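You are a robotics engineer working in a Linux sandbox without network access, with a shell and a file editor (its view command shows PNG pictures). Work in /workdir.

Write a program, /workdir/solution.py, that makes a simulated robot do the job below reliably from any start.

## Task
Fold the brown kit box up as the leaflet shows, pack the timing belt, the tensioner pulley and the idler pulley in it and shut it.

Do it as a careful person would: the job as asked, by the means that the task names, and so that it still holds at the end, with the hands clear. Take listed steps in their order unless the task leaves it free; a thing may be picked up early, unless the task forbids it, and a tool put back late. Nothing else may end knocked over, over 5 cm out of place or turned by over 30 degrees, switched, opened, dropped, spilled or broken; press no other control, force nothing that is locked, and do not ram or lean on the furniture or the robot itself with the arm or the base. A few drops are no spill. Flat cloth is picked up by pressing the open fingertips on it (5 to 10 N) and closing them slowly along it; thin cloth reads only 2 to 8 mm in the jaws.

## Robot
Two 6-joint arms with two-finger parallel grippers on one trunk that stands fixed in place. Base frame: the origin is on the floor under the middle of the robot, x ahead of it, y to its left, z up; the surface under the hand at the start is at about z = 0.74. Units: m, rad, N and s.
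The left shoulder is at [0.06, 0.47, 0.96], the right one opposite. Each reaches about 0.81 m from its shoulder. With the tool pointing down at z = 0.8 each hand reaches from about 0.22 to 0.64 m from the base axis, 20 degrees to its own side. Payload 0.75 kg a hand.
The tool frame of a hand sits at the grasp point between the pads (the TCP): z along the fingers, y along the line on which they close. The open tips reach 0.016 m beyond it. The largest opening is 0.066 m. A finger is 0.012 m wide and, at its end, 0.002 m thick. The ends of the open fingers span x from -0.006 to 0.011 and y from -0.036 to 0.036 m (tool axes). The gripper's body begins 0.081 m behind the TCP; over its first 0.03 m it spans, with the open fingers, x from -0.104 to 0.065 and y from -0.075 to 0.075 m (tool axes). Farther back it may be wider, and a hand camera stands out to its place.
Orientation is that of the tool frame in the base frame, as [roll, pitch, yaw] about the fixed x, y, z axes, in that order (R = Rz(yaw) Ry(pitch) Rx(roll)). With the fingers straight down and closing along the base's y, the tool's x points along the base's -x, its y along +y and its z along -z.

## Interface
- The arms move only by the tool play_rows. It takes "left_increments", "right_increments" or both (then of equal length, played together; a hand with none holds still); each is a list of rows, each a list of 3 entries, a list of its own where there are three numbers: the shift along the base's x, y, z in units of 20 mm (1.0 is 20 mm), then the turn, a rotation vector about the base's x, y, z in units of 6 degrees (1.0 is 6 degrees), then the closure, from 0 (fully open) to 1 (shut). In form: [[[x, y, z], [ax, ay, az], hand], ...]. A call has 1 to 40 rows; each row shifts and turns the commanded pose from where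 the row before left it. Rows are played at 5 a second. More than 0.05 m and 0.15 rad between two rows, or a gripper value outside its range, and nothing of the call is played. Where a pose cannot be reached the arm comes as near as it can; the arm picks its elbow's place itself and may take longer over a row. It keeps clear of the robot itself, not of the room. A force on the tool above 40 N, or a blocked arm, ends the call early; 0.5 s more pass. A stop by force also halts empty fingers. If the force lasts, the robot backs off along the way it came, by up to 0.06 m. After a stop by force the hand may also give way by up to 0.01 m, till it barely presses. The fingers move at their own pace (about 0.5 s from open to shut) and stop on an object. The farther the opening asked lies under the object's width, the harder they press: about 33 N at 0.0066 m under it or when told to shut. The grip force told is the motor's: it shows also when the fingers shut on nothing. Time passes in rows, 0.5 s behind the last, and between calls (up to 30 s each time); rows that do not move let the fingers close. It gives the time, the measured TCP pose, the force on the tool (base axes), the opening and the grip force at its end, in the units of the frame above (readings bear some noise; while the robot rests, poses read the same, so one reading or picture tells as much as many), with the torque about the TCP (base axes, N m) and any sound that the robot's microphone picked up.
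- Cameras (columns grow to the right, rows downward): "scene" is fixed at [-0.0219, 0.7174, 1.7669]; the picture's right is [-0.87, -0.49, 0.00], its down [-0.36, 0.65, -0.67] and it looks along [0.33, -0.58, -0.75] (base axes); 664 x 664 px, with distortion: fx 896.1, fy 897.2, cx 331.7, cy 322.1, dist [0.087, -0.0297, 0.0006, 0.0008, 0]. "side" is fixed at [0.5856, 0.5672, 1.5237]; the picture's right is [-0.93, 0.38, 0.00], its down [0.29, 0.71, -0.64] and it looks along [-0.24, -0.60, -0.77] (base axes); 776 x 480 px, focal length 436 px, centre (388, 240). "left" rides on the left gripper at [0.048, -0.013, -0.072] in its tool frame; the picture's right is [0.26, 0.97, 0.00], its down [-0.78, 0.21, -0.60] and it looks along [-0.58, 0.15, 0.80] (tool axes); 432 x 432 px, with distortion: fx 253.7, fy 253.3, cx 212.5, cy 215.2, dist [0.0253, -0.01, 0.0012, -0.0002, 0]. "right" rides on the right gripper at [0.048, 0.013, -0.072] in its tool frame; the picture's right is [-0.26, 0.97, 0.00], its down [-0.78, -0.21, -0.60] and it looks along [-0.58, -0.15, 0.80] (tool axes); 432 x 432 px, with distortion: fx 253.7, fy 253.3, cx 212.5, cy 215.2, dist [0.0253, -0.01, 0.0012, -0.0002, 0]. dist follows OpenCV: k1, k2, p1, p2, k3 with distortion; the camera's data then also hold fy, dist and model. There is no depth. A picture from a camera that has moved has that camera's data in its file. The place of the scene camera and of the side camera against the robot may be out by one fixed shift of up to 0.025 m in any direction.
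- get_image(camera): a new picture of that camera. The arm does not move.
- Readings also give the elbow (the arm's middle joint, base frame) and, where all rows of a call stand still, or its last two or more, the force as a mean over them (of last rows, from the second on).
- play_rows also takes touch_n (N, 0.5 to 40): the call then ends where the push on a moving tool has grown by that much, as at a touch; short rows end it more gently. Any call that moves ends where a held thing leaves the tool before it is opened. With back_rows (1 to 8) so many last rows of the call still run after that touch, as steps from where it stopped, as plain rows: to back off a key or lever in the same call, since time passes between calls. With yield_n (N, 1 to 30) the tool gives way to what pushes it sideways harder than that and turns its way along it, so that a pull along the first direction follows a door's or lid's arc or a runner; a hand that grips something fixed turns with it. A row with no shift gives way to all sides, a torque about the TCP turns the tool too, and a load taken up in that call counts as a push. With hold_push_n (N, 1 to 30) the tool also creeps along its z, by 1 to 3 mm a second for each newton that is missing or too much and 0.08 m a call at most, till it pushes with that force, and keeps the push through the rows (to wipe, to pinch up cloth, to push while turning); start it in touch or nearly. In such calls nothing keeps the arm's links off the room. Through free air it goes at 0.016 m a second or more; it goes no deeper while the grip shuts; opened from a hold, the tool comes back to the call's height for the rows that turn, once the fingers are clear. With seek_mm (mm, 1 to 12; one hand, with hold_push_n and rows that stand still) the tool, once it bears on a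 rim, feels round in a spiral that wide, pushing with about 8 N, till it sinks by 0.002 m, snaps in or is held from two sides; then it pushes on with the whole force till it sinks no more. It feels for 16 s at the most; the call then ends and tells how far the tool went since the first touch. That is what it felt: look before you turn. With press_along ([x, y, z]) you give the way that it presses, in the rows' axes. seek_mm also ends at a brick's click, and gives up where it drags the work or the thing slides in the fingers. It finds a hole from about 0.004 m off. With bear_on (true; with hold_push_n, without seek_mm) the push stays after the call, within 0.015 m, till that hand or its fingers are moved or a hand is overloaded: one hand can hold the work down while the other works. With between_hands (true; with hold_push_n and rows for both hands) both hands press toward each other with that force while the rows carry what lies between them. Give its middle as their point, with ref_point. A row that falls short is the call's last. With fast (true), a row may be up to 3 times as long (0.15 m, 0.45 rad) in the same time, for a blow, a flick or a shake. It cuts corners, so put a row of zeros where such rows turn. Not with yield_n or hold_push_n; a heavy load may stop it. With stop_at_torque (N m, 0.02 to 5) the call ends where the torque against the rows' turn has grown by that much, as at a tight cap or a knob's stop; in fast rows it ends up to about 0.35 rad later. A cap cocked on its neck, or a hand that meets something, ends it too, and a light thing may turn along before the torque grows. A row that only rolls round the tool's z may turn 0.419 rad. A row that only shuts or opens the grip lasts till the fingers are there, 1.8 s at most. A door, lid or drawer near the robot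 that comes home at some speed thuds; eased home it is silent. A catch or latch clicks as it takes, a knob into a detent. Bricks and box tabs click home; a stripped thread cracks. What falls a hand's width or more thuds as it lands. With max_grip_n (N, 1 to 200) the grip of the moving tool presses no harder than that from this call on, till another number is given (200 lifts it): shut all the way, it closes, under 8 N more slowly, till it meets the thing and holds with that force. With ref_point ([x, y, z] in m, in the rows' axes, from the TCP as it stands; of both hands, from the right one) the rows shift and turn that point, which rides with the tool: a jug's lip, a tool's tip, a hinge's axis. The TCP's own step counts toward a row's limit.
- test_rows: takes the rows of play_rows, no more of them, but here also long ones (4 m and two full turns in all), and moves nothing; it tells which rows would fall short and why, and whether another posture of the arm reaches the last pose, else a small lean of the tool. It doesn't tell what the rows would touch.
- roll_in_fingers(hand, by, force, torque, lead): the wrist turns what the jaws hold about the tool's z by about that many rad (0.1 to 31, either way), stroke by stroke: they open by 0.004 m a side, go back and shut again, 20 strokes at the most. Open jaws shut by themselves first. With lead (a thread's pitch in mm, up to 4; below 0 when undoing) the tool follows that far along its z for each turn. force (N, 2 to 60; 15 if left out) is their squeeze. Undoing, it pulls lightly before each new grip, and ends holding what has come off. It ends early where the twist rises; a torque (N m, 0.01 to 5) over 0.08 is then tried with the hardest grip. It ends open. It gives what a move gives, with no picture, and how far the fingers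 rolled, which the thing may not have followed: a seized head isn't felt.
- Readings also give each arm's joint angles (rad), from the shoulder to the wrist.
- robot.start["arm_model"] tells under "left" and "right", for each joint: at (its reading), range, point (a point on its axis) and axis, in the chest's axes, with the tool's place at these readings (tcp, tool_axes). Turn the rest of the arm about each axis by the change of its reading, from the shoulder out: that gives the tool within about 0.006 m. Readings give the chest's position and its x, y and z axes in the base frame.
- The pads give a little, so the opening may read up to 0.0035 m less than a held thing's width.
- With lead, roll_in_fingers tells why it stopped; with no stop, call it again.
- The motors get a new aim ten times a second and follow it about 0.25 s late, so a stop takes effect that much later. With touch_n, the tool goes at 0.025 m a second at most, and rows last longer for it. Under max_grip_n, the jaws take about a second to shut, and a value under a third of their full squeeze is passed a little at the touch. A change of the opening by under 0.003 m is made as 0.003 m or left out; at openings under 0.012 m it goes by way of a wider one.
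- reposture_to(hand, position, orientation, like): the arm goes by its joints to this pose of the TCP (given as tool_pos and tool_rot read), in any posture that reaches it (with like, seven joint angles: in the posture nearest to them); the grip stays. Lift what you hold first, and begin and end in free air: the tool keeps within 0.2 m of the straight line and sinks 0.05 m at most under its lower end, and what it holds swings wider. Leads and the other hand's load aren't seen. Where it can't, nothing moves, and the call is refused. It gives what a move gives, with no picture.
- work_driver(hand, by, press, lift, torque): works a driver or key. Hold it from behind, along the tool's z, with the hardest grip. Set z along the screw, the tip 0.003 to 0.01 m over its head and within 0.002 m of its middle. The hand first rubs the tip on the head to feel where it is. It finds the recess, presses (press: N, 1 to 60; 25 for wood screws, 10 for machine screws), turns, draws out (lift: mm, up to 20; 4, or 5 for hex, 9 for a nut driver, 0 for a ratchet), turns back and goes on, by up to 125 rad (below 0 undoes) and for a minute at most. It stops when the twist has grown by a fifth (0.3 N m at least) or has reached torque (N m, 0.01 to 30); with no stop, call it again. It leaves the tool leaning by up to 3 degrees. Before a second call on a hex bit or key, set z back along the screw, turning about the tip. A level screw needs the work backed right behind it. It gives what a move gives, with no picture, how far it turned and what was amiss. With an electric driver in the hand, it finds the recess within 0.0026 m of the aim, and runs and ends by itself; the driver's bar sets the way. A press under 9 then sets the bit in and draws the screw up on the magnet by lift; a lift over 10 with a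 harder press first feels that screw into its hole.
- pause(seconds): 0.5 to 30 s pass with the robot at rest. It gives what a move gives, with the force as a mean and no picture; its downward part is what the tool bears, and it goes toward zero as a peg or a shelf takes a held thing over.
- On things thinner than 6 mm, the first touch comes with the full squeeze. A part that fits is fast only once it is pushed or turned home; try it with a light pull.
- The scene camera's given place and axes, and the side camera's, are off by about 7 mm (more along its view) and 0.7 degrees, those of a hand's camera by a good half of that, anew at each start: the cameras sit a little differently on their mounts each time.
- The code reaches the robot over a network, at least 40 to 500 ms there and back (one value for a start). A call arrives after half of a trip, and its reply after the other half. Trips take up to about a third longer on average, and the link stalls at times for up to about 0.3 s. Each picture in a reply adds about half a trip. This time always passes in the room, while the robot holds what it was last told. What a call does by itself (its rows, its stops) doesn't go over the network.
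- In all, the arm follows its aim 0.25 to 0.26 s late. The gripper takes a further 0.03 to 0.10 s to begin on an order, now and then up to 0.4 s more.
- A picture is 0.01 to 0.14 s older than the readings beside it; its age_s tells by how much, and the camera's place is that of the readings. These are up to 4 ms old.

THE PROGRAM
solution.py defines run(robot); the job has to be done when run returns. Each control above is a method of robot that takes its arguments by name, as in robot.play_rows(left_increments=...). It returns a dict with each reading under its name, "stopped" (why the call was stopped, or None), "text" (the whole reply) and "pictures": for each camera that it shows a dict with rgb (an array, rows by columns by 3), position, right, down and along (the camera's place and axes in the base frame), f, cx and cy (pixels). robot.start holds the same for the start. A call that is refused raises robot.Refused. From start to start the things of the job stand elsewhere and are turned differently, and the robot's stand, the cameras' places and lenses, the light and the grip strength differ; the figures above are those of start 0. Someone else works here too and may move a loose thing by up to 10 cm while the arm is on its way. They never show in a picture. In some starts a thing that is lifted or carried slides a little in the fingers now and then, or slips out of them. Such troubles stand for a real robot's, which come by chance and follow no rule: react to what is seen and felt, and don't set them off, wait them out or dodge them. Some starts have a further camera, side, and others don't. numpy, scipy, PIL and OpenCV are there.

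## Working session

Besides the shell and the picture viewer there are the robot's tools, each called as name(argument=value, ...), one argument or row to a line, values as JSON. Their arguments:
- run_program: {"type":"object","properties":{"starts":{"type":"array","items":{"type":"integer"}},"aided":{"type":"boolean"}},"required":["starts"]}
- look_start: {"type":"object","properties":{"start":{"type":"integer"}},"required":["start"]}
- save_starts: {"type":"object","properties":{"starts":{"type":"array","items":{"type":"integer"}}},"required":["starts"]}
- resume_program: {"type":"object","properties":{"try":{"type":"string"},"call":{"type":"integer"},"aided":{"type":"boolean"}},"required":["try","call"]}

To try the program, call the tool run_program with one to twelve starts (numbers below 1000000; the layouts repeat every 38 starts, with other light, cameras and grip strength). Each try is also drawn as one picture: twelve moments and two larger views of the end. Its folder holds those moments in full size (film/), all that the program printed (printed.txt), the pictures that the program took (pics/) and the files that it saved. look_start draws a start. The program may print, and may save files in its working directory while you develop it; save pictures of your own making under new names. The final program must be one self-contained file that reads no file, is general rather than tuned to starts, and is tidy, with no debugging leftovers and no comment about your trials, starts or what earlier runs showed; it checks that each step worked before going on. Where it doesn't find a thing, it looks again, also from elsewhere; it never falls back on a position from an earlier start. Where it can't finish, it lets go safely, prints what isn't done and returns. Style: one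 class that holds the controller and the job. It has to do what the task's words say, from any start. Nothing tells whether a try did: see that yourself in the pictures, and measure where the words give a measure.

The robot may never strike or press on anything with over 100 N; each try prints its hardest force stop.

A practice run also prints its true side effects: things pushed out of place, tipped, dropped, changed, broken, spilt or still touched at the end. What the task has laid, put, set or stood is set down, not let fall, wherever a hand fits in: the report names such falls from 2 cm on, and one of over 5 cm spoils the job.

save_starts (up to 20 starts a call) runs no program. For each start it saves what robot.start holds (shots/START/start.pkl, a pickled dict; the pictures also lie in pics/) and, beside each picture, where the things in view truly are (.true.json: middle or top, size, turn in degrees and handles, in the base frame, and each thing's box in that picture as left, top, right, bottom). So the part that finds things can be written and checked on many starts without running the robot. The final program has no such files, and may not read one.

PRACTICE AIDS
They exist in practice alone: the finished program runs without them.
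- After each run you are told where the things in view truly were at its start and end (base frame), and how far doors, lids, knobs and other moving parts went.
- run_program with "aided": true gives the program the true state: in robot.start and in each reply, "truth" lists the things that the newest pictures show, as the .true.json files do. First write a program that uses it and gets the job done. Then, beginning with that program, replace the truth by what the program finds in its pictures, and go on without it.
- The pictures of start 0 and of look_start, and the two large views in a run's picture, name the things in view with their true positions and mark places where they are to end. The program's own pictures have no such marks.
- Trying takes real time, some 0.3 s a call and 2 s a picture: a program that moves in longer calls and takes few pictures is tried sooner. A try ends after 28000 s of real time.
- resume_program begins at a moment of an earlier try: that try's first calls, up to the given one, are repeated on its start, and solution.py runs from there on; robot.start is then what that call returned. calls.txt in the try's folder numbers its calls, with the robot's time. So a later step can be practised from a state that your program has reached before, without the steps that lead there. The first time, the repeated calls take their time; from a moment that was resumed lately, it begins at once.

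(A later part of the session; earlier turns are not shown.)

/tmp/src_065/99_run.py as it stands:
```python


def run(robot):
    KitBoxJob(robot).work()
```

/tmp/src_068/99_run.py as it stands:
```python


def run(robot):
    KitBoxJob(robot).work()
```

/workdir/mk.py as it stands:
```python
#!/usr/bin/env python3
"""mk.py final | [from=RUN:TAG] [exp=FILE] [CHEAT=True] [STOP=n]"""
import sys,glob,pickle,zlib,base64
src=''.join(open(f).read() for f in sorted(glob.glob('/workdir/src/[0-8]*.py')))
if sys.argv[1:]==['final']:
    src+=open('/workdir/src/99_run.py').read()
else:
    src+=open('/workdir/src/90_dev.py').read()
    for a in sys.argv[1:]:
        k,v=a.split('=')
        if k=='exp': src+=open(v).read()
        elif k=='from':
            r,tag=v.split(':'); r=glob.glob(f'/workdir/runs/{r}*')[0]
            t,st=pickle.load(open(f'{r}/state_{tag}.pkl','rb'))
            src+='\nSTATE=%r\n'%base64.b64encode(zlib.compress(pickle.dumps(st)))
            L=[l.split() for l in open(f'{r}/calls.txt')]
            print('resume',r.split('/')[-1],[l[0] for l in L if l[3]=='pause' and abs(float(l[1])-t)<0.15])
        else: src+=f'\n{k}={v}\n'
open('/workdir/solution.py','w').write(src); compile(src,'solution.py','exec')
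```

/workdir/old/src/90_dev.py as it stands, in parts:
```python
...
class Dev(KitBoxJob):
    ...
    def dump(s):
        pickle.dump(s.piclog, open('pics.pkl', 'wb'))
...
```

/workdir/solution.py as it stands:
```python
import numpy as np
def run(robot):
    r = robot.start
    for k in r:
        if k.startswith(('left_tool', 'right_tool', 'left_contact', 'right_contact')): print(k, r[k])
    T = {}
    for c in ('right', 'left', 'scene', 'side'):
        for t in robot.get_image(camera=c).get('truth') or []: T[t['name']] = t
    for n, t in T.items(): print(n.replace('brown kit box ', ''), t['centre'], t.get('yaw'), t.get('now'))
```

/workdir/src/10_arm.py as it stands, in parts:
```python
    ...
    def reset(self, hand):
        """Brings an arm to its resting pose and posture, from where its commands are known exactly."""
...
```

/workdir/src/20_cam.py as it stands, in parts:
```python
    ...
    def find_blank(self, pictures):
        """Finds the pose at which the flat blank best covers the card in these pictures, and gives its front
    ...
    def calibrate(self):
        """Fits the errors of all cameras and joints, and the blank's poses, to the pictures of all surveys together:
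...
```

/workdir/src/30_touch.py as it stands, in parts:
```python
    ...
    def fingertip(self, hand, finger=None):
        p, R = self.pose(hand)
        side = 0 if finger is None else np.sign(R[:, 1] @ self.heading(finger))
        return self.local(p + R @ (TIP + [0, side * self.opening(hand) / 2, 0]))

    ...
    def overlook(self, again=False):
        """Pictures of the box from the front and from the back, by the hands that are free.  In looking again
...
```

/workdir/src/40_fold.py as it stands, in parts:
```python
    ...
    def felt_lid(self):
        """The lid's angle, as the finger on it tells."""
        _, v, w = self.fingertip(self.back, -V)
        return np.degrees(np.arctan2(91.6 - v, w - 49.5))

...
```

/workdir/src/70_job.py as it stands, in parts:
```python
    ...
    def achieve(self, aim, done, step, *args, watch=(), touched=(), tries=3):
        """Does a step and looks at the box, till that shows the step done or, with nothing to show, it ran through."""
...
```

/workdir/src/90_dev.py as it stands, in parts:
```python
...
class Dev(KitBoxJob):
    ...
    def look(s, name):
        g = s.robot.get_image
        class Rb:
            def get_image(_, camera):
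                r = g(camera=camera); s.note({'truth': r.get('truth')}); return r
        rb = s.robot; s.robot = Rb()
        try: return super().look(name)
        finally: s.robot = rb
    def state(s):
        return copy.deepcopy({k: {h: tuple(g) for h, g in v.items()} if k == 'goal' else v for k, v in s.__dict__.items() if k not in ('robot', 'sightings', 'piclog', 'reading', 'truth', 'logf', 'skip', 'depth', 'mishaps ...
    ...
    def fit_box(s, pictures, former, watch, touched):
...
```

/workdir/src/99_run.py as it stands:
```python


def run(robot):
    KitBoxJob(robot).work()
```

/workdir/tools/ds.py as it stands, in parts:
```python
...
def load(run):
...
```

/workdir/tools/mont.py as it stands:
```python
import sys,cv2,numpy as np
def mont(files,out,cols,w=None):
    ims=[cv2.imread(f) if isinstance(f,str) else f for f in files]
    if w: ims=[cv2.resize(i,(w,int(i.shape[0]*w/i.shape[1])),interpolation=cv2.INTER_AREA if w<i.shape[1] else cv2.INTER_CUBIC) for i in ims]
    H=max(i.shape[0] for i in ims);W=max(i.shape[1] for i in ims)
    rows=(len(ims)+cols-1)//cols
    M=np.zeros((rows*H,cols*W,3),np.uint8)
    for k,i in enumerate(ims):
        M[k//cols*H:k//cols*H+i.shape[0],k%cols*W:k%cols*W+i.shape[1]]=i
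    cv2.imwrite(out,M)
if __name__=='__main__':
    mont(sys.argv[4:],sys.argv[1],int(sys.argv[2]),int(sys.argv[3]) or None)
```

resume_program(
  try="083_start1008",
  call=525,
  aided=true,
)

```text
start 1008: the program ran to its end; ended at 1241 s after 4 calls; force stops 0; side effects: kit box back is still touched; kit box lid is still touched; kit box flap is still touched; picture: runs/085_start1008/film.png
truly, at the start (base frame, m): brown kit box middle [0.397, 0.009, 0.741], turned 24.0 degrees; timing belt middle [0.632, 0.473, 0.751], turned -92.0 degrees; brown kit box inside top [0.396, 0.01, 0.743], turned 24.0 degrees; tensioner pulley middle [0.557, -0.3, 0.751], turned -161.0 degrees; idler pulley middle [0.369, -0.287, 0.751], turned -12.0 degrees; brown kit box left front ear middle [0.334, -0.147, 0.741], turned to -0.0 degrees (shut 90.0, open 0.0); brown kit box inner wall middle [0.466, -0.147, 0.741], turned to 0.0 degrees (shut 90.0, open 0.0); brown kit box wall top middle [0.455, -0.122, 0.741], turned to -0.0 degrees (shut 90.0, open 0.0); brown kit box front wall middle [0.444, -0.097, 0.741], turned to -0.0 degrees (shut 90.0, open 0.0); brown kit box back wall middle [0.35, 0.115, 0.741], turned to -0.0 degrees (shut 90.0, open 0.0); brown kit box lid middle [0.305, 0.216, 0.741], turned to -0.0 degrees (shut 90.0, open 0.0); brown kit box left side middle [0.287, -0.04, 0.741], turned to 0.0 degrees (shut 90.0, open 0.0); brown kit box left back ear middle [0.24, 0.065, 0.741], turned to 0.0 degrees (shut 90.0, open 0.0); brown kit box left lid wing middle [0.203, 0.174, 0.741], turned to 0.0 degrees (shut 90.0, open 0.0); brown kit box right back ear middle [0.461, 0.163, 0.741], turned to 0.0 degrees (shut 90.0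, open 0.0); brown kit box right lid wing middle [0.405, 0.263, 0.741], turned to 0.0 degrees (shut 90.0, open 0.0)
truly, at the end (base frame, m): brown kit box middle [0.407, 0.004, 0.741], turned -3.0 degrees; tensioner pulley middle [0.365, -0.023, 0.754], turned -100.0 degrees; brown kit box lid flap middle [0.402, -0.08, 0.808], turned to 71.9 degrees (shut 90.0, open 0.0); brown kit box wall top middle [0.402, -0.084, 0.79], turned to 81.9 degrees (shut 90.0, open 0.0); brown kit box back wall middle [0.412, 0.097, 0.766], turned to 86.2 degrees (shut 90.0, open 0.0); brown kit box lid middle [0.408, 0.014, 0.807], turned to 82.0 degrees (shut 90.0, open 0.0); brown kit box front wall middle [0.402, -0.087, 0.766], turned to 89.4 degrees (shut 90.0, open 0.0); brown kit box right lid wing middle [0.499, 0.002, 0.789], turned to 91.6 degrees (shut 90.0, open 0.0); brown kit box right side middle [0.504, -0.001, 0.766], turned to 89.1 degrees (shut 90.0, open 0.0); brown kit box left lid wing middle [0.316, 0.012, 0.789], turned to 93.1 degrees (shut 90.0, open 0.0); brown kit box left side middle [0.311, 0.01, 0.766], turned to 90.1 degrees (shut 90.0, open 0.0); box leaflet middle [0.71, 0.061, 0.873], turned -90.0 degrees
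truly, parts that move: brown kit box left front ear turns from 90 (shut) to 0 (open) degrees: -0 at the start, -0 to -0 on the way, -0 at the end; brown kit box inner wall turns from 90 (shut) to 0 (open) degrees: 0 at the start, 0 to 0 on the way, 0 at the end; brown kit box wall top turns from 90 (shut) to 0 (open) degrees: -0 at the start, -0 to 81.9 on the way, 81.9 at the end; brown kit box front wall turns from 90 (shut) to 0 (open) degrees: -0 at the start, -0 to 89.5 on the way, 89.4 at the end; brown kit box back wall turns from 90 (shut) to 0 (open) degrees: -0 at the start, -0 to 88.4 on the way, 86.2 at the end; brown kit box lid turns from 90 (shut) to 0 (open) degrees: -0 at the start, -0 to 82 on the way, 82 at the end; brown kit box left side turns from 90 (shut) to 0 (open) degrees: 0 at the start, 0 to 90.2 on the way, 90.1 at the end; brown kit box left back ear turns from 90 (shut) to 0 (open) degrees: 0 at the start, 0 to 0 on the way, 0 at the end
left_tool_pos [0.4195, 0.0697, 0.8112]
left_tool_rot [-2.849, 0.049, 3.086]
left_contact_force [-5.4, 17.1, 21.6]
right_tool_pos [0.4007, -0.0814, 0.8239]
right_tool_rot [2.257, 0.08, -3.086]
right_contact_force [-6.2, -14.1, 19.7]
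brown kit box [0.407, 0.004, 0.741] -3.0 None
tensioner pulley [0.365, -0.023, 0.754] -100.0 None
lid flap [0.402, -0.08, 0.808] None 71.9
wall top [0.402, -0.084, 0.79] None 81.9
back wall [0.412, 0.097, 0.766] None 86.2
lid [0.408, 0.014, 0.807] None 82.0
front wall [0.402, -0.087, 0.766] None 89.4
right lid wing [0.499, 0.002, 0.789] None 91.6
right side [0.504, -0.001, 0.766] None 89.1
left lid wing [0.316, 0.012, 0.789] None 93.1
left side [0.311, 0.01, 0.766] None 90.1
box leaflet [0.71, 0.061, 0.873] -90.0 None
```

```bash
cd /workdir; sed -i "s/t\['centre'\]/t.get('centre')/" solution.py; python3 tools/mont.py v/a.png 4 400 runs/084_start1008/pics/*.png runs/085_start1008/pics/*.png; ls runs/084_start1008/pics runs/085_start1008/pics; for f in runs/07[58]*/log.txt runs/082*/log.txt; do echo -n "$f "; grep -A12 "shut_lid" $f | grep -E "tuck_flap" | head -3 | sed -E 's/.*(bw[0-9]+ lid[0-9]+( flap[0-9]+)?).*/\1/' | tr '\n' '|'; grep -c tuck_flap $f; done
```

```text
runs/084_start1008/pics:
574_right.json
574_right.png
575_left.json
575_left.png
576_scene.json
576_scene.png
577_side.json
577_side.png

runs/085_start1008/pics:
587_right.json
587_right.png
588_left.json
588_left.png
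589_scene.json
589_scene.png
590_side.json
590_side.png
runs/075_start218/log.txt bw90 lid68 flap64|bw90 lid68 flap64|bw90 lid69 flap109|11
runs/075_start555/log.txt bw90 lid69 flap64|bw90 lid69 flap64|bw90 lid70 flap105|11
runs/075_start562/log.txt bw90 lid70 flap64|bw90 lid70 flap64|bw90 lid71 flap108|11
runs/075_start564/log.txt bw90 lid69 flap63|bw90 lid69 flap63|bw90 lid69 flap106|11
runs/075_start593/log.txt bw90 lid70 flap64|bw90 lid70 flap64|bw90 lid71 flap106|11
runs/075_start601/log.txt bw90 lid69 flap64|bw90 lid70 flap64|bw90 lid70 flap106|11
runs/075_start604/log.txt bw90 lid70 flap64|bw90 lid70 flap64|bw90 lid69 flap109|11
runs/075_start608/log.txt bw90 lid69 flap64|bw90 lid69 flap64|bw90 lid69 flap107|11
runs/075_start612/log.txt 0
runs/075_start615/log.txt bw90 lid71 flap64|bw90 lid71 flap64|bw90 lid71 flap108|10
runs/075_start620/log.txt bw90 lid69 flap63|bw90 lid70 flap63|bw90 lid70 flap105|11
runs/075_start87/log.txt bw90 lid66 flap64|bw90 lid67 flap64|bw90 lid67 flap110|12
runs/078_start218/log.txt bw90 lid68 flap64|bw90 lid68 flap64|bw90 lid68 flap107|11
runs/078_start604/log.txt bw90 lid68 flap64|bw90 lid68 flap64|bw90 lid69 flap107|10
runs/078_start612/log.txt bw90 lid68 flap64|bw90 lid68 flap64|bw90 lid68 flap106|12
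runs/078_start637/log.txt bw90 lid69 flap64|bw90 lid69 flap64|bw90 lid69 flap112|11
runs/078_start643/log.txt 0
runs/078_start650/log.txt bw90 lid70 flap64|bw90 lid70 flap64|bw90 lid70 flap104|11
runs/082_start684/log.txt bw90 lid69 flap64|bw90 lid69 flap64|bw90 lid70 flap104|12
runs/082_start690/log.txt bw90 lid71 flap64|bw90 lid71 flap64|bw90 lid71 flap107|11
runs/082_start693/log.txt bw90 lid71 flap64|bw90 lid71 flap64|bw90 lid71 flap106|11
runs/082_start698/log.txt bw90 lid70 flap64|bw90 lid70 flap64|bw90 lid71 flap106|11
runs/082_start712/log.txt bw90 lid70 flap64|bw90 lid70 flap64|bw90 lid70 flap108|11
runs/082_start717/log.txt bw90 lid69 flap63|bw90 lid69 flap63|bw90 lid69 flap109|11
runs/082_start719/log.txt bw90 lid70 flap64|bw90 lid70 flap64|bw90 lid70 flap106|11
runs/082_start724/log.txt bw90 lid71 flap64|bw90 lid71 flap64|bw90 lid71 flap103|10
```

View /workdir/v/a.png

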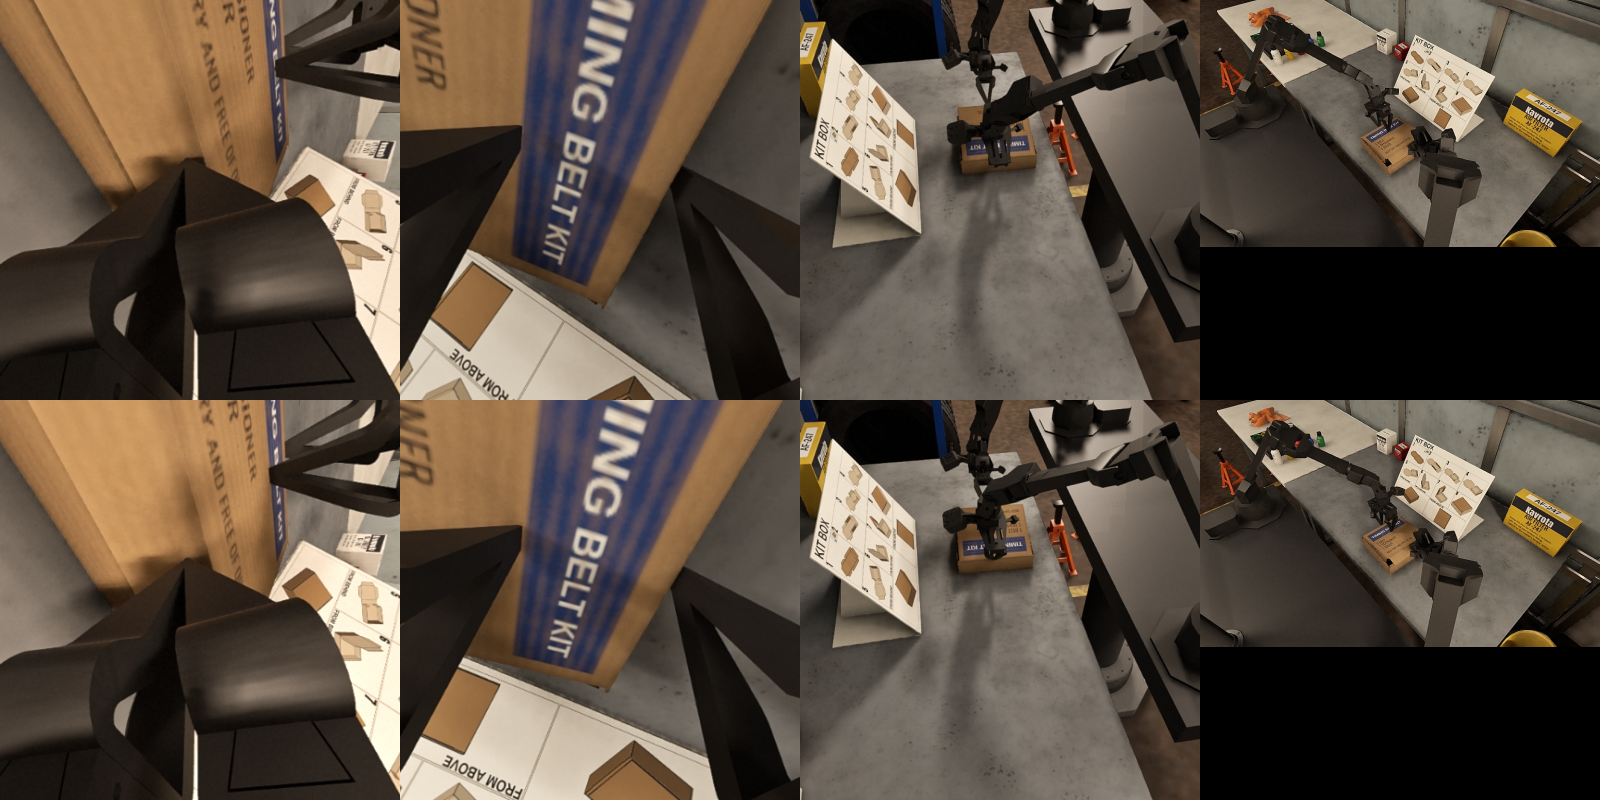

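resume_program(
  try="083_start1008",
  call=506,
  aided=true,
)

```text
start 1008: the program ran to its end; ended at 1202 s after 4 calls; force stops 0; side effects: none; picture: runs/086_start1008/film.png
truly, at the start (base frame, m): brown kit box middle [0.397, 0.009, 0.741], turned 24.0 degrees; timing belt middle [0.632, 0.473, 0.751], turned -92.0 degrees; brown kit box inside top [0.396, 0.01, 0.743], turned 24.0 degrees; tensioner pulley middle [0.557, -0.3, 0.751], turned -161.0 degrees; idler pulley middle [0.369, -0.287, 0.751], turned -12.0 degrees; brown kit box left front ear middle [0.334, -0.147, 0.741], turned to -0.0 degrees (shut 90.0, open 0.0); brown kit box inner wall middle [0.466, -0.147, 0.741], turned to 0.0 degrees (shut 90.0, open 0.0); brown kit box wall top middle [0.455, -0.122, 0.741], turned to -0.0 degrees (shut 90.0, open 0.0); brown kit box front wall middle [0.444, -0.097, 0.741], turned to -0.0 degrees (shut 90.0, open 0.0); brown kit box back wall middle [0.35, 0.115, 0.741], turned to -0.0 degrees (shut 90.0, open 0.0); brown kit box lid middle [0.305, 0.216, 0.741], turned to -0.0 degrees (shut 90.0, open 0.0); brown kit box left side middle [0.287, -0.04, 0.741], turned to 0.0 degrees (shut 90.0, open 0.0); brown kit box left back ear middle [0.24, 0.065, 0.741], turned to 0.0 degrees (shut 90.0, open 0.0); brown kit box left lid wing middle [0.203, 0.174, 0.741], turned to 0.0 degrees (shut 90.0, open 0.0); brown kit box right back ear middle [0.461, 0.163, 0.741], turned to 0.0 degrees (shut 90.0, open 0.0); brown kit box right lid wing middle [0.405, 0.263, 0.741], turned to 0.0 degrees (shut 90.0, open 0.0)
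truly, at the end (base frame, m): brown kit box middle [0.4, 0.007, 0.741], turned -3.0 degrees; timing belt middle [0.402, 0.042, 0.754], turned 178.0 degrees; brown kit box inside top [0.4, 0.009, 0.743], turned -3.0 degrees; tensioner pulley middle [0.358, -0.02, 0.754], turned -100.0 degrees; idler pulley middle [0.436, -0.024, 0.754], turned 34.0 degrees; brown kit box lid flap middle [0.411, 0.253, 0.912], turned to 64.3 degrees (shut 90.0, open 0.0); brown kit box wall top middle [0.396, -0.081, 0.79], turned to 81.8 degrees (shut 90.0, open 0.0); brown kit box front wall middle [0.396, -0.085, 0.766], turned to 89.5 degrees (shut 90.0, open 0.0); brown kit box inner wall middle [0.396, -0.078, 0.767], turned to 97.3 degrees (shut 90.0, open 0.0); brown kit box left front ear middle [0.329, -0.078, 0.765], turned to 89.6 degrees (shut 90.0, open 0.0); brown kit box left lid wing middle [0.317, 0.191, 0.848], turned to 93.6 degrees (shut 90.0, open 0.0); brown kit box lid middle [0.408, 0.198, 0.832], turned to 6.9 degrees (shut 90.0, open 0.0); brown kit box right front ear middle [0.463, -0.084, 0.766], turned to 89.6 degrees (shut 90.0, open 0.0); brown kit box right lid wing middle [0.499, 0.183, 0.848], turned to 92.1 degrees (shut 90.0, open 0.0); brown kit box left side middle [0.303, 0.011, 0.766], turned to 90.2 degrees (shut 90.0, open 0.0); brown kit box right side middle [0.497, 0.003, 0.766], turned to 89.1 degrees (shut 90.0, open 0.0)
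truly, parts that move: brown kit box left front ear turns from 90 (shut) to 0 (open) degrees: -0 at the start, -77.4 to 139.3 on the way, 89.6 at the end; brown kit box inner wall turns from 90 (shut) to 0 (open) degrees: 0 at the start, 0 to 109.7 on the way, 97.3 at the end; brown kit box wall top turns from 90 (shut) to 0 (open) degrees: -0 at the start, -0 to 98.3 on the way, 81.8 at the end; brown kit box front wall turns from 90 (shut) to 0 (open) degrees: -0 at the start, -0 to 90.5 on the way, 89.5 at the end; brown kit box back wall turns from 90 (shut) to 0 (open) degrees: -0 at the start, -0.6 to 90.5 on the way, 37.9 at the end; brown kit box lid turns from 90 (shut) to 0 (open) degrees: -0 at the start, -1.2 to 20.5 on the way, 6.9 at the end; brown kit box left side turns from 90 (shut) to 0 (open) degrees: 0 at the start, 0 to 160.4 on the way, 90.2 at the end; brown kit box left back ear turns from 90 (shut) to 0 (open) degrees: 0 at the start, -77.3 to 146.8 on the way, 86.3 at the end
left_tool_pos [0.3895, 0.2418, 1.0365]
left_tool_rot [3.11, 0.271, 1.489]
left_contact_force [-4.6, 2.9, -2.0]
right_tool_pos [0.3741, -0.1468, 0.9533]
right_tool_rot [-3.096, 0.201, -1.492]
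right_contact_force [3.5, 4.3, -0.9]
brown kit box [0.4, 0.007, 0.741] -3.0 None
timing belt [0.402, 0.042, 0.754] 178.0 None
inside None -3.0 None
tensioner pulley [0.358, -0.02, 0.754] -100.0 None
idler pulley [0.436, -0.024, 0.754] 34.0 None
lid flap [0.411, 0.253, 0.912] None 64.3
wall top [0.396, -0.081, 0.79] None 81.8
front wall [0.396, -0.085, 0.766] None 89.5
inner wall [0.396, -0.078, 0.767] None 97.3
left front ear [0.329, -0.078, 0.765] None 89.6
left lid wing [0.317, 0.191, 0.848] None 93.6
lid [0.408, 0.198, 0.832] None 6.9
right front ear [0.463, -0.084, 0.766] None 89.6
right lid wing [0.499, 0.183, 0.848] None 92.1
left side [0.303, 0.011, 0.766] None 90.2
right side [0.497, 0.003, 0.766] None 89.1
```

resume_program(
  try="083_start1008",
  call=513,
  aided=true,
)

```text
start 1008: the program ran to its end; ended at 1227 s after 4 calls; force stops 0; side effects: kit box back is still touched; kit box lid is still touched; picture: runs/087_start1008/film.png
truly, at the start (base frame, m): brown kit box middle [0.397, 0.009, 0.741], turned 24.0 degrees; timing belt middle [0.632, 0.473, 0.751], turned -92.0 degrees; brown kit box inside top [0.396, 0.01, 0.743], turned 24.0 degrees; tensioner pulley middle [0.557, -0.3, 0.751], turned -161.0 degrees; idler pulley middle [0.369, -0.287, 0.751], turned -12.0 degrees; brown kit box left front ear middle [0.334, -0.147, 0.741], turned to -0.0 degrees (shut 90.0, open 0.0); brown kit box inner wall middle [0.466, -0.147, 0.741], turned to 0.0 degrees (shut 90.0, open 0.0); brown kit box wall top middle [0.455, -0.122, 0.741], turned to -0.0 degrees (shut 90.0, open 0.0); brown kit box front wall middle [0.444, -0.097, 0.741], turned to -0.0 degrees (shut 90.0, open 0.0); brown kit box back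 wall middle [0.35, 0.115, 0.741], turned to -0.0 degrees (shut 90.0, open 0.0); brown kit box lid middle [0.305, 0.216, 0.741], turned to -0.0 degrees (shut 90.0, open 0.0); brown kit box left side middle [0.287, -0.04, 0.741], turned to 0.0 degrees (shut 90.0, open 0.0); brown kit box left back ear middle [0.24, 0.065, 0.741], turned to 0.0 degrees (shut 90.0, open 0.0); brown kit box left lid wing middle [0.203, 0.174, 0.741], turned to 0.0 degrees (shut 90.0, open 0.0); brown kit box right back ear middle [0.461, 0.163, 0.741], turned to 0.0 degrees (shut 90.0, open 0.0); brown kit box right lid wing middle [0.405, 0.263, 0.741], turned to 0.0 degrees (shut 90.0, open 0.0)
truly, at the end (base frame, m): brown kit box middle [0.4, 0.006, 0.741], turned -3.0 degrees; tensioner pulley middle [0.358, -0.021, 0.754], turned -100.0 degrees; brown kit box lid flap middle [0.396, -0.081, 0.827], turned to 64.2 degrees (shut 90.0, open 0.0); brown kit box back wall middle [0.404, 0.097, 0.766], turned to 90.5 degrees (shut 90.0, open 0.0); brown kit box wall top middle [0.396, -0.082, 0.79], turned to 81.8 degrees (shut 90.0, open 0.0); brown kit box lid middle [0.4, 0.015, 0.816], turned to 72.0 degrees (shut 90.0, open 0.0); brown kit box front wall middle [0.396, -0.086, 0.766], turned to 89.5 degrees (shut 90.0, open 0.0); brown kit box right lid wing middle [0.491, 0.002, 0.799], turned to 92.1 degrees (shut 90.0, open 0.0); brown kit box left lid wing middle [0.309, 0.01, 0.799], turned to 93.6 degrees (shut 90.0, open 0.0); brown kit box right side middle [0.497, 0.002, 0.766], turned to 89.1 degrees (shut 90.0, open 0.0); brown kit box left side middle [0.303, 0.01, 0.766], turned to 90.2 degrees (shut 90.0, open 0.0); box leaflet middle [0.71, 0.061, 0.873], turned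 -90.0 degrees
truly, parts that move: brown kit box left front ear turns from 90 (shut) to 0 (open) degrees: -0 at the start, -0 to 89.6 on the way, 89.6 at the end; brown kit box inner wall turns from 90 (shut) to 0 (open) degrees: 0 at the start, 0 to 97.3 on the way, 97.3 at the end; brown kit box wall top turns from 90 (shut) to 0 (open) degrees: -0 at the start, -0 to 81.8 on the way, 81.8 at the end; brown kit box front wall turns from 90 (shut) to 0 (open) degrees: -0 at the start, -0 to 89.5 on the way, 89.5 at the end; brown kit box back wall turns from 90 (shut) to 0 (open) degrees: -0 at the start, -0 to 90.5 on the way, 90.5 at the end; brown kit box lid turns from 90 (shut) to 0 (open) degrees: -0 at the start, -0 to 72 on the way, 72 at the end; brown kit box left side turns from 90 (shut) to 0 (open) degrees: 0 at the start, 0 to 90.2 on the way, 90.2 at the end; brown kit box left back ear turns from 90 (shut) to 0 (open) degrees: 0 at the start, 0 to 90.1 on the way, 90 at the end
left_tool_pos [0.4099, 0.0765, 0.8084]
left_tool_rot [-2.636, 0.04, 3.084]
left_contact_force [-3.2, 5.3, 1.8]
right_tool_pos [0.3842, -0.1061, 0.836]
right_tool_rot [2.298, 0.063, -3.046]
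right_contact_force [-4.0, -2.9, 0.1]
brown kit box [0.4, 0.006, 0.741] -3.0 None
timing belt [0.402, 0.041, 0.754] 178.0 None
inside None -3.0 None
tensioner pulley [0.358, -0.021, 0.754] -100.0 None
idler pulley [0.436, -0.025, 0.754] 34.0 None
lid flap [0.396, -0.081, 0.827] None 64.2
back wall [0.404, 0.097, 0.766] None 90.5
wall top [0.396, -0.082, 0.79] None 81.8
lid [0.4, 0.015, 0.816] None 72.0
right back ear [0.474, 0.091, 0.766] None 90.1
front wall [0.396, -0.086, 0.766] None 89.5
inner wall [0.396, -0.079, 0.767] None 97.3
left back ear [0.334, 0.097, 0.765] None 90.0
right front ear [0.463, -0.085, 0.766] None 89.6
left front ear [0.329, -0.079, 0.765] None 89.6
right lid wing [0.491, 0.002, 0.799] None 92.1
left lid wing [0.309, 0.01, 0.799] None 93.6
right side [0.497, 0.002, 0.766] None 89.1
left side [0.303, 0.01, 0.766] None 90.2
box leaflet [0.71, 0.061, 0.873] -90.0 None
```

```bash
cd /workdir; sed -n 1,150p src/20_cam.py; ls runs/083_start1008/pics | grep png | head -70 | tr '\n' ' '
```

```text
    # ------------------------------------------------------------------- cameras

    def look(self, name):
        """A new picture, freed of distortion; a hand's camera comes with the arm's joints and its place on the tool."""
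        shot = self.robot.get_image(camera=name)["pictures"][name]
        lens = np.array([[shot["f"], 0, shot["cx"]], [0, shot.get("fy", shot["f"]), shot["cy"]], [0, 0, 1]])
        distortion = np.zeros(5) if shot.get("dist") is None else np.array(shot["dist"], float)
        picture = dict(name=name, lens=lens, rgb=cv2.undistort(np.ascontiguousarray(shot["rgb"]), lens, distortion),
                       position=np.array(shot["position"]),
                       axes=np.column_stack([shot["right"], shot["down"], shot["along"]]))
        if name in HANDS:
            p, R = self.read_pose(name)
            picture.update(joints=self.joints(name), position=R.T @ (picture["position"] - p),
                           axes=R.T @ picture["axes"])
        return picture

    def viewpoint(self, picture, errors=None):
        name = picture["name"]
        e = self.errors[name] if errors is None else errors
        position, axes = picture["position"] + e[:3], turn(e[3:6]) @ picture["axes"]
        if name in HANDS:
            p, R = self.corrected(name, picture["joints"], e)
            return p + R @ position, R @ axes
        return position, axes

    def project(self, picture, points, view=None):
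        """Pixels of points in the base frame; those behind the camera land far outside the picture."""
        position, axes = view or self.viewpoint(picture)
        seen = (points - position) @ axes @ picture["lens"].T
        return seen[..., :2] / np.maximum(seen[..., 2:], 0.005) + 1e4 * (seen[..., 2:] < 0)

    @staticmethod
    def sample(image, pixels, outside=np.nan):
        pixels = pixels.astype(np.float32)
        return cv2.remap(image, pixels[..., 0], pixels[..., 1], cv2.INTER_LINEAR,
                         borderMode=cv2.BORDER_CONSTANT, borderValue=(outside,) * 4)

    @staticmethod
    def colours(picture):
        """Per pixel: the brightness, and how brown it is, each blurred a little."""
        if "colours" not in picture:
            rgb = cv2.GaussianBlur(picture["rgb"].astype(np.float32), (0, 0), 0.7)
            picture["colours"] = rgb.max(2), rgb[..., 0] - 1.25 * rgb[..., 2], rgb
        return picture["colours"]

    def box_axes(self, yaw):
        """u points away from the robot whichever way round the blank lies, so the frame may be left-handed."""
        return rot_z(yaw) * [self.sense, 1, 1]

    def world(self, points, box=None):
        """Points of the box frame (mm) in the base frame (m)."""
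        x, y, yaw = self.box if box is None else box
        return np.asarray(points, float) * MM @ self.box_axes(yaw).T + [x, y, BENCH]

    def local(self, points):
        return (np.asarray(points) - [self.box[0], self.box[1], BENCH]) @ self.box_axes(self.box[2]) / MM

    def heading(self, direction):
        return self.box_axes(self.box[2]) @ np.asarray(direction, float)

    def rotation(self, axis, degrees):
        """A turn about an axis of the box frame, in the base frame."""
        return turn(self.heading(axis) * self.sense * np.radians(degrees))

    def placements(self, folds=None):
        """For each panel the turn and shift that take its flat points to where they are at these folds."""
        folds = {**self.folds, **(folds or {})}
        placed = {}
        for name, (parent, crease, out, _) in PANELS.items():
            R, t = placed.get(parent, (np.eye(3), np.zeros(3)))
            fold = turn(np.cross(out, W) * np.radians(folds[name]))
            placed[name] = R @ fold, t + R @ (crease - fold @ crease)
        return placed

    # ------------------------------------------------------------ the flat blank

    def card_evidence(self, picture):
        """Per pixel: +1 on card, -1 on the bench and the like, 0 on blue print and where it is too dark to tell."""
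        bright, _, rgb = self.colours(picture)
        r, g, b = (rgb + 2).transpose(2, 0, 1)
        card_warmth, card_bright = self.card_colour[picture["name"]]
        warmth = np.log(r / b)
        greenness = np.log(g / b) / np.maximum(warmth, 0.05)
        card = np.clip((warmth - card_warmth + 0.24) / 0.1, -1, 1)
        card = np.where((card > 0) & ((greenness < 0.35) | (greenness > 0.8)), -1, card)
        lit = np.clip((bright / card_bright - 0.3) / np.where(card > 0, 0.4, 0.15), 0, 1)
        return (card * lit * (warmth > card_warmth - 1.15)).astype(np.float32)

    def find_blank(self, pictures):
        """Finds the pose at which the flat blank best covers the card in these pictures, and gives its front
        to the hand on whose side that lies."""
        cell, half = 0.004, 100
        xs, ys = (np.arange(low - cell * half, high + cell * half, cell) for low, high in ((0.2, 0.7), (-0.45, 0.45)))
        plane = np.stack([*np.meshgrid(xs, ys), np.full((len(ys), len(xs)), BENCH + CARD * MM)], -1)
        evidence = sum(self.sample(self.card_evidence(p), self.project(p, plane), 0) for p in pictures)

        def match(yaw):
            shape = np.zeros((2 * half + 1,) * 2, np.uint8)
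            corners = self.world(OUTLINE, (0, 0, yaw))[:, :2] / cell + half
            cv2.fillPoly(shape, [np.round(corners * 16).astype(np.int32)], 1, shift=4)
            template = 2.0 * shape - cv2.dilate(shape, np.ones((11, 11), np.uint8))
            score = cv2.matchTemplate(evidence, template.astype(np.float32), cv2.TM_CCORR)
            row, column = np.unravel_index(score.argmax(), score.shape)
            return score[row, column], xs[column + half], ys[row + half], yaw

        yaw = max(map(match, np.radians(np.arange(-180, 180, 4))))[3]
        self.box = np.array(max(map(match, yaw + np.radians(np.arange(-2, 3))))[1:])
        self.sense, self.front, self.back = (1, "right", "left") if np.cos(self.box[2]) > 0 else (-1, "left", "right")

    @staticmethod
    def rim_points():
        """Points along the flat blank's rim, and the outward direction at each."""
        points, outward = [], []
        for a, b in np.array(RIM, float):
            along = unit(b - a)
            for u, v in np.linspace(a, b, max(2, int(np.linalg.norm(b - a) / 6))):
                points += [(s * u, v, CARD) for s in (1, -1)]
                outward += [(s * along[1], -along[0], 0) for s in (1, -1)]
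        return np.array(points), np.array(outward)

    def trace_rim(self, picture, box, view, radius):
        """Where the card ends, within so many pixels of the rim: (points of the rim, their pixels, its normals)."""
        bright, brown, _ = self.colours(picture)
        points, outward = self.rim_points()
        facing = (outward @ self.box_axes(box[2]).T * (view[0] - self.world(points, box))).sum(1) > 0
        points = points - np.outer(facing, UP * CARD / 2)
        pixel, beyond, along = (self.project(picture, self.world(points + d, box), view)
                                for d in (0, outward, np.cross(UP, outward)))
        normal = (along - pixel)[:, ::-1] * [1, -1]
        normal /= np.linalg.norm(normal, axis=1, keepdims=True) + 1e-9
        normal *= np.sign(((beyond - pixel) * normal).sum(1))[:, None]
        offsets = np.arange(-radius - 4, radius + 4.01, 0.5)
        line = pixel[:, None] + normal[:, None] * offsets[:, None]
        profile, light = self.sample(brown, line), self.sample(bright, line)
        drop = np.nan_to_num(profile[:, 6:-10] - profile[:, 10:-6])
        i, k = np.arange(len(points)), drop[:, 1:-1].argmax(1) + 1
        curve = np.minimum(drop[i, k - 1] - 2 * drop[i, k] + drop[i, k + 1], -1e-6)
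        offset = offsets[k + 8] + np.clip(0.25 * (drop[i, k - 1] - drop[i, k + 1]) / curve, -1, 1)
        seen = (drop[i, k] > 12) & (light[i, k + 16] > 0.33 * light[i, k]) & (profile[i, k + 16] < 0.4 * profile[i, k])
        return points[seen], (pixel + normal * offset[:, None])[seen], normal[seen]

    # --------------------------------------------------------------- calibration

    def survey(self, height):
        """Looks at the flat blank from both hands at about that height, to learn where they truly are."""
        for hand in HANDS:
            self.park(hand)
        pictures = [self.look(name) for name in self.fixed]
        self.find_blank(pictures)
000_left.png 000_right.png 000_scene.png 000_side.png 006_scene.png 007_side.png 010_right.png 012_right.png 015_right.png 018_right.png 020_right.png 023_right.png 029_left.png 031_left.png 034_left.png 037_left.png 039_left.png 042_left.png 045_scene.png 048_right.png 049_left.png 050_scene.png 051_side.png 053_left.png 055_scene.png 058_right.png 059_scene.png 061_right.png 062_scene.png 064_right.png 067_right.png 080_right.png 083_right.png 097_right.png 098_left.png 099_scene.png 100_side.png 109_right.png 110_left.png 111_scene.png 112_side.png 120_right.png 121_left.png 122_scene.png 123_side.png 131_right.png 132_left.png 133_scene.png 134_side.png 137_scene.png 138_side.png 140_right.png 142_right.png 145_right.png 147_right.png 149_right.png 152_right.png 155_left.png 158_left.png 160_left.png 162_left.png 165_left.png 167_left.png 171_scene.png 173_right.png 174_left.png 175_scene.png 176_side.png 190_right.png 191_scene.png 
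```

```bash
cd /workdir && cat > tools/rebuild.py <<'E'
"""rebuild the dev state of a final-build try from its pictures -> runs/RUN/state_x.pkl"""
import sys, json, glob, pickle, os, numpy as np, cv2
from PIL import Image
from scipy.spatial.transform import Rotation
os.chdir('/tmp'); ns = {}
exec(''.join(open(f).read() for f in sorted(glob.glob('/workdir/src/[0-8]*.py')) + ['/workdir/src/90_dev.py']), ns)
run = '/workdir/runs/083_start1008'
tool = {'left': ([0.3895, 0.2418, 1.0365], [3.11, 0.271, 1.489]), 'right': ([0.3741, -0.1468, 0.9533], [-3.096, 0.201, -1.492])}
ref = {'left': 549, 'right': 548}
def cam(n):
    f = glob.glob(f'{run}/pics/{n:03d}_*.json')[0]; j = json.load(open(f)); j['rgb'] = np.array(Image.open(f[:-4] + 'png').convert('RGB'))
    return f.split('_')[-1][:-5], j, np.array(j['position']), np.column_stack([j['right'], j['down'], j['along']])
rel = {}
for h, (p, r) in tool.items():
    R = Rotation.from_euler('xyz', r).as_matrix(); _, j, cp, cR = cam(ref[h]); rel[h] = R.T @ (cp - p), R.T @ cR; print(h, rel[h][0] * 1e3)
class Rb:
    Refused = KeyError; start = {'pictures': {'scene': 0, 'side': 0}}
s = ns['Dev'](Rb())
def pic(n):
    name, j, cp, cR = cam(n)
    if name in rel:
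        R = cR @ rel[name][1].T; s.reading[name + '_tool_pos'] = cp - R @ rel[name][0]; s.reading[name + '_tool_rot'] = Rotation.from_matrix(R).as_euler('xyz')
    s.robot.get_image = lambda camera: {'pictures': {name: j}}
    return ns['KitBoxJob'].look(s, name)
for ids in ([6, 7, 10, 12, 15, 18, 20, 23, 29, 31, 34, 37, 39, 42], [137, 138, 140, 142, 145, 147, 149, 152, 155, 158, 160, 162, 165, 167]):
    P = [pic(n) for n in ids]; s.find_blank(P); s.sightings.append((s.box, P)); s.calibrate(); print(s.box * [1e3, 1e3, 57.3])
print({k: v * 1e3 for k, v in s.errors.items()})
s.box = np.array([0.4, 0.007, np.radians(-2.7)])
s.folds.update(ns['ROLLED']); s.locked.update(ns['ROLLED'])
s.folds.update({'back wall': 38, 'lid': 7, 'flap': 64, ('back ear', -1): 86, ('back ear', 1): 88, ('wing', -1): 92, ('wing', 1): 92})
for ids in ([539, 540, 541, 542], [548, 549, 550, 551]):
    ns['KitBoxJob'].fit_box(s, [pic(n) for n in ids], dict(s.folds), (), ()); print(s.box * [1e3, 1e3, 57.3], {k: round(v) for k, v in s.folds.items()})
s.packed = set(ns['PARTS']); s.off = np.r_[s.box[:2] - [0.4, 0.007], 0]
pickle.dump((0, s.state()), open(f'{run}/state_x.pkl', 'wb'))
E
python3 tools/rebuild.py; grep -n "ROLLED =" -A4 src/00_head.py
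```

```text
left [ 47.9 -13.1 -72.4]
right [ 48.5  13.8 -72.6]
[395.4  10.1  24.1]
[423.3 -79.1   0.3]
{'left': array([ -2.6,  -0.5,  -0.4,   1.2,  -1.3,  -4.5,   5. ,  -1.3,  -0.2,   4.6,  25.6, -41.5,   0.3,   1.5,  -1.1]), 'right': array([  1.6,   2.5,  -1.6,  -4.7,   4.8,   7.3, -16.9,  -4.5,   4.1,  68.9, -22.4,  68.2,  -0.1,  -1.4,  -1.5]), 'scene': array([-16.9,   0.4, -12. ,   6.4,  -7.5,  11.2]), 'side': array([  0.5,  -6.8, -10.9,  -4.9,   7.2,   8.6])}
[399.4   9.9  -1.9] {'base': 0, 'front wall': 90, 'wall top': 81, 'inner wall': 98, 'back wall': 38, 'lid': 7, 'flap': 64, ('side', -1): 90, ('front ear', -1): 90, ('back ear', -1): 86, ('wing', -1): 96, ('side', 1): 90, ('front ear', 1): 90, ('back ear', 1): 88, ('wing', 1): 93}
[399.4   9.9  -1.9] {'base': 0, 'front wall': 90, 'wall top': 81, 'inner wall': 98, 'back wall': 38, 'lid': 6, 'flap': 64, ('side', -1): 90, ('front ear', -1): 90, ('back ear', -1): 85, ('wing', -1): 96, ('side', 1): 90, ('front ear', 1): 90, ('back ear', 1): 88, ('wing', 1): 94}
78:ROLLED = {"front wall": 89.5, "wall top": 81, "inner wall": 98,
79-          **{(name, k): 90 for name in ("side", "front ear") for k in (NEAR, FAR)}}
80-EDGE_WEIGHT, CHANGE_COST = 2.5, 15.0
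81-
82-
```

```bash
cd /workdir && cat > /tmp/exp_shut.py <<'E'

def experiment(s):
    for h in HANDS: s.reset(h)
    s.overlook()
    s.achieve("shut the lid", s.is_shut, s.shut_lid, watch=("back wall", "lid", "flap"), tries=TRIES)
TRIES = 1
E
./mk.py from=083_start1008:x exp=/tmp/exp_shut.py
```

```text
resume 083_start1008 []
```

resume_program(
  try="083_start1008",
  call=506,
  aided=true,
)

```text
start 1008: the program ran to its end; ended at 1293 s after 39 calls; force stops 0; side effects: none; picture: runs/088_start1008/film.png
truly, at the start (base frame, m): brown kit box middle [0.397, 0.009, 0.741], turned 24.0 degrees; timing belt middle [0.632, 0.473, 0.751], turned -92.0 degrees; brown kit box inside top [0.396, 0.01, 0.743], turned 24.0 degrees; tensioner pulley middle [0.557, -0.3, 0.751], turned -161.0 degrees; idler pulley middle [0.369, -0.287, 0.751], turned -12.0 degrees; brown kit box left front ear middle [0.334, -0.147, 0.741], turned to -0.0 degrees (shut 90.0, open 0.0); brown kit box inner wall middle [0.466, -0.147, 0.741], turned to 0.0 degrees (shut 90.0, open 0.0); brown kit box wall top middle [0.455, -0.122, 0.741], turned to -0.0 degrees (shut 90.0, open 0.0); brown kit box front wall middle [0.444, -0.097, 0.741], turned to -0.0 degrees (shut 90.0, open 0.0); brown kit box back wall middle [0.35, 0.115, 0.741], turned to -0.0 degrees (shut 90.0, open 0.0); brown kit box lid middle [0.305, 0.216, 0.741], turned to -0.0 degrees (shut 90.0, open 0.0); brown kit box left side middle [0.287, -0.04, 0.741], turned to 0.0 degrees (shut 90.0, open 0.0); brown kit box left back ear middle [0.24, 0.065, 0.741], turned to 0.0 degrees (shut 90.0, open 0.0); brown kit box left lid wing middle [0.203, 0.174, 0.741], turned to 0.0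 degrees (shut 90.0, open 0.0); brown kit box right back ear middle [0.461, 0.163, 0.741], turned to 0.0 degrees (shut 90.0, open 0.0); brown kit box right lid wing middle [0.405, 0.263, 0.741], turned to 0.0 degrees (shut 90.0, open 0.0)
truly, at the end (base frame, m): brown kit box middle [0.4, 0.002, 0.741], turned -3.0 degrees; brown kit box wall top middle [0.395, -0.086, 0.79], turned to 81.8 degrees (shut 90.0, open 0.0); brown kit box front wall middle [0.395, -0.09, 0.766], turned to 89.5 degrees (shut 90.0, open 0.0); brown kit box inner wall middle [0.395, -0.083, 0.767], turned to 97.2 degrees (shut 90.0, open 0.0); brown kit box lid flap middle [0.395, -0.079, 0.766], turned to 88.9 degrees (shut 90.0, open 0.0); brown kit box right front ear middle [0.462, -0.09, 0.766], turned to 89.6 degrees (shut 90.0, open 0.0); brown kit box lid middle [0.4, 0.007, 0.787], turned to 91.4 degrees (shut 90.0, open 0.0); brown kit box left lid wing middle [0.309, 0.009, 0.769], turned to 93.6 degrees (shut 90.0, open 0.0); brown kit box left side middle [0.303, 0.007, 0.766], turned to 90.1 degrees (shut 90.0, open 0.0); brown kit box right lid wing middle [0.491, 0.0, 0.769], turned to 92.1 degrees (shut 90.0, open 0.0); brown kit box right side middle [0.496, -0.003, 0.766], turned to 89.3 degrees (shut 90.0, open 0.0); brown kit box back wall middle [0.404, 0.093, 0.766], turned to 90.0 degrees (shut 90.0, open 0.0); box leaflet middle [0.71, 0.061, 0.873], turned -90.0 degrees
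truly, parts that move: brown kit box left front ear turns from 90 (shut) to 0 (open) degrees: -0 at the start, -0 to 89.6 on the way, 89.6 at the end; brown kit box inner wall turns from 90 (shut) to 0 (open) degrees: 0 at the start, 0 to 97.3 on the way, 97.2 at the end; brown kit box wall top turns from 90 (shut) to 0 (open) degrees: -0 at the start, -0 to 81.8 on the way, 81.8 at the end; brown kit box front wall turns from 90 (shut) to 0 (open) degrees: -0 at the start, -0 to 89.5 on the way, 89.5 at the end; brown kit box back wall turns from 90 (shut) to 0 (open) degrees: -0 at the start, -0 to 90.5 on the way, 90 at the end; brown kit box lid turns from 90 (shut) to 0 (open) degrees: -0 at the start, -0 to 91.4 on the way, 91.4 at the end; brown kit box left side turns from 90 (shut) to 0 (open) degrees: 0 at the start, 0 to 90.2 on the way, 90.1 at the end; brown kit box left back ear turns from 90 (shut) to 0 (open) degrees: 0 at the start, 0 to 90.1 on the way, 89.6 at the end
steps 1
```

```bash
cd /workdir; cat runs/088*/log.txt | sed -E 's/ (fw|wt|iw|s[NF]|fe[NF]|be[NF]|w[NF])[0-9]+//g' | cut -c1-230
```

```text
   >> taken
1 shut_lid  t=1212
      .bring_lid_over:1245 F[   0.4 -105.1   32.5] e[ 0.4 -0.1  0.5] F[-3 -3  3] g0.0 | box [0 0] -1 bw38 lid7 flap64
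      .bring_lid_over:1246 F[ -0.7 -94.   32. ] e[-0.7  1.   0.1] F[-4 -3  2] g0.0 | box [0 0] -1 flap64
      .bring_lid_over:1247 B[  2.5 302.4  50.5] e[ 2.5 -2.  -0.8] F[ 3  1 -4] g66.0 | box [0 0] -1 bw38 lid7 flap64
      .bring_lid_over:1248 B[ 1.7 69.6 61.1] e[1.6 1.6 3.3] F[-1  3 -2] g66.0 | box [0 0] -1 bw90 lid56 flap64
      .bring_lid_over:1249 F[   3.3 -139.6   31.8] e[ 3.2  0.4 -0.2] F[ 3  2 -3] g0.0 | box [0 0] -1 bw90 lid56
      .tuck_flap:1259 B[ 1.6 63.5 55. ] e[ 1.6 -0.4  3.3] F[-4  5  3] g65.8 | box [ 0 -1] -1 bw90 lid70 flap64
      .tuck_flap:1263 F[  -0.5 -106.7   91.9] e[-0.6  0.4 -1. ] F[-3 -3  1] g0.0 | box [ 0 -1] -1 bw90 lid71 flap64
      .tuck_flap:1266 F[  7.3 -77.5  85.1] e[ 7.1 -2.2  2.6] F[-5 -8  2] g0.0 B[ 2.  62.7 54.7] e[ 1.9 -1.2  3.1] F[-3  7  3] g66.0 | box [ 0 -1] -1 bw90 lid70 flap106
      .tuck_flap:1271 F[  7.  -77.5  77.9] e[ 6.9 -0.7  2.4] F[ 0 -2  3] g0.0 B[ 1.8 63.  54.9] e[ 1.7 -0.3  4.2] F[-4  7  3] g66.0 | box [ 0 -1] -1 bw90 lid71 flap106
      .tuck_flap:1271 F[  7.5 -78.2  76.1] e[ 7.3 -1.   2.4] F[ 0 -2  2] g0.0 B[ 2.2 62.3 55.1] e[ 2.1 -0.5  5.4] F[-4  7  2] g66.0 | box [ 0 -1] -1 bw90 lid72 flap106
      .tuck_flap:1271 F[  7.4 -78.8  73. ] e[ 7.3 -1.   2. ] F[ 0 -2  2] g0.0 B[ 2.2 62.  54.4] e[ 2.  -0.4  5.7] F[-5  9  4] g66.0 | box [ 0 -1] -1 bw90 lid74 flap106
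      .tuck_flap:1271 F[  7.4 -80.1  68.4] e[ 7.2 -1.5  1.7] F[ 0 -3  2] g0.0 B[ 2.4 61.6 53.4] e[ 2.2 -0.3  5.8] F[-5  9  4] g66.0 | box [ 0 -1] -1 bw90 lid76 flap105
      .tuck_flap:1271 F[  7.1 -81.   62.8] e[ 6.9 -1.5  1.8] F[ 2 -3  2] g0.0 B[ 2.6 61.  52.4] e[ 2.4 -0.6  5.9] F[-5 10  5] g66.0 | box [ 0 -1] -1 bw90 lid78 flap104
      .tuck_flap:1271 F[  7.1 -82.2  56.9] e[ 7.  -1.9  2.1] F[ 0 -1  1] g0.0 B[ 2.8 60.7 51. ] e[ 2.7 -0.6  5.6] F[-6  9  3] g66.0 | box [ 0 -1] -1 bw90 lid80 flap102
      .tuck_flap:1271 F[  7.3 -83.1  55.9] e[ 7.1 -2.8  1.3] F[ 0 -3  1] g0.0 B[ 3.  60.4 49.8] e[ 2.8 -0.6  5.6] F[-7 10  5] g66.0 | box [ 0 -1] -1 bw90 lid82 flap101
      .tuck_flap:1272 F[  4.  -95.   58.1] e[4.  0.4 1.6] F[ 4  3 -4] g0.0 | box [ 0 -3] -1 bw90 lid82 flap95
      .press_lid:1283 F[  2.3 -61.6  64.9] e[ 2.3 -0.9  0.6] F[0 0 3] g0.0 | box [ 0 -3] -1 bw90 lid84 flap94
      .press_lid:1287 F[  2.5 -62.1  53.3] e[ 2.5 -0.7 -0.4] F[1 1 3] g0.0 | box [ 0 -3] -1 bw90 lid89 flap92
      .press_lid:1289 F[  2.7 -62.4  50.5] e[ 2.7 -0.9 -0.5] F[0 0 2] g0.0 | box [ 0 -4] -1 bw90 lid90 flap91
      .press_lid:1293 B[ 1.6 95.3 77.6] e[1.5 3.1 0.1] F[ 5 -4 -2] g66.0 | box [ 0 -5] -1 bw90 lid91 flap89
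      .press_lid:1294 F[  3.1 -62.5  70.1] e[ 3.1 -1.1 -0.9] F[ 1  0 -3] g0.0 | box [ 0 -5] -1 bw90 lid91 flap89
   seen [ 0 -6 -1] bw90 lid90 flap67(89)(94) [0 1
```

```bash
cd /tmp && cat > /tmp/q.py <<'E'
import glob, pickle, numpy as np
ns = {}
exec(''.join(open(f).read() for f in sorted(glob.glob('/workdir/src/[0-8]*.py')) + ['/workdir/src/90_dev.py']), ns)
class Rb:
    Refused = KeyError; start = {'pictures': {'scene': 0, 'side': 0}}
s = ns['Dev'](Rb()); s.__dict__.update(pickle.load(open('/workdir/runs/083_start1008/state_x.pkl','rb'))[1])
for n,(lp,lr,rp,rr) in {513:([0.4099, 0.0765, 0.8084],[-2.636, 0.04, 3.084],[0.3842, -0.1061, 0.836],[2.298, 0.063, -3.046]),514:([0.4099, 0.0773, 0.8082],[-2.636, 0.037, 3.077],[0.3946, -0.0792, 0.83],[2.295, 0.073, -3.072]),525:([0.4195, 0.0697, 0.8112],[-2.849, 0.049, 3.086],[0.4007, -0.0814, 0.8239],[2.257, 0.08, -3.086])}.items():
    s.reading.update(left_tool_pos=lp,left_tool_rot=lr,right_tool_pos=rp,right_tool_rot=rr,left_finger_gap=0.066,right_finger_gap=0)
    print(n,s.fingertip('left'),s.felt_lid(),s.fingertip('right'))
E
python3 /tmp/q.py
```

```text
513 [ 3.3 63.7 53.2] 71.0957141254458 [   0.  -107.8   89.2]
514 [ 3.1 64.5 53. ] 70.98247030151907 [ 10.  -80.9  83.3]
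525 [14.5 62.4 54.4] 77.14899419663452 [ 17.  -83.3  77.4]
```

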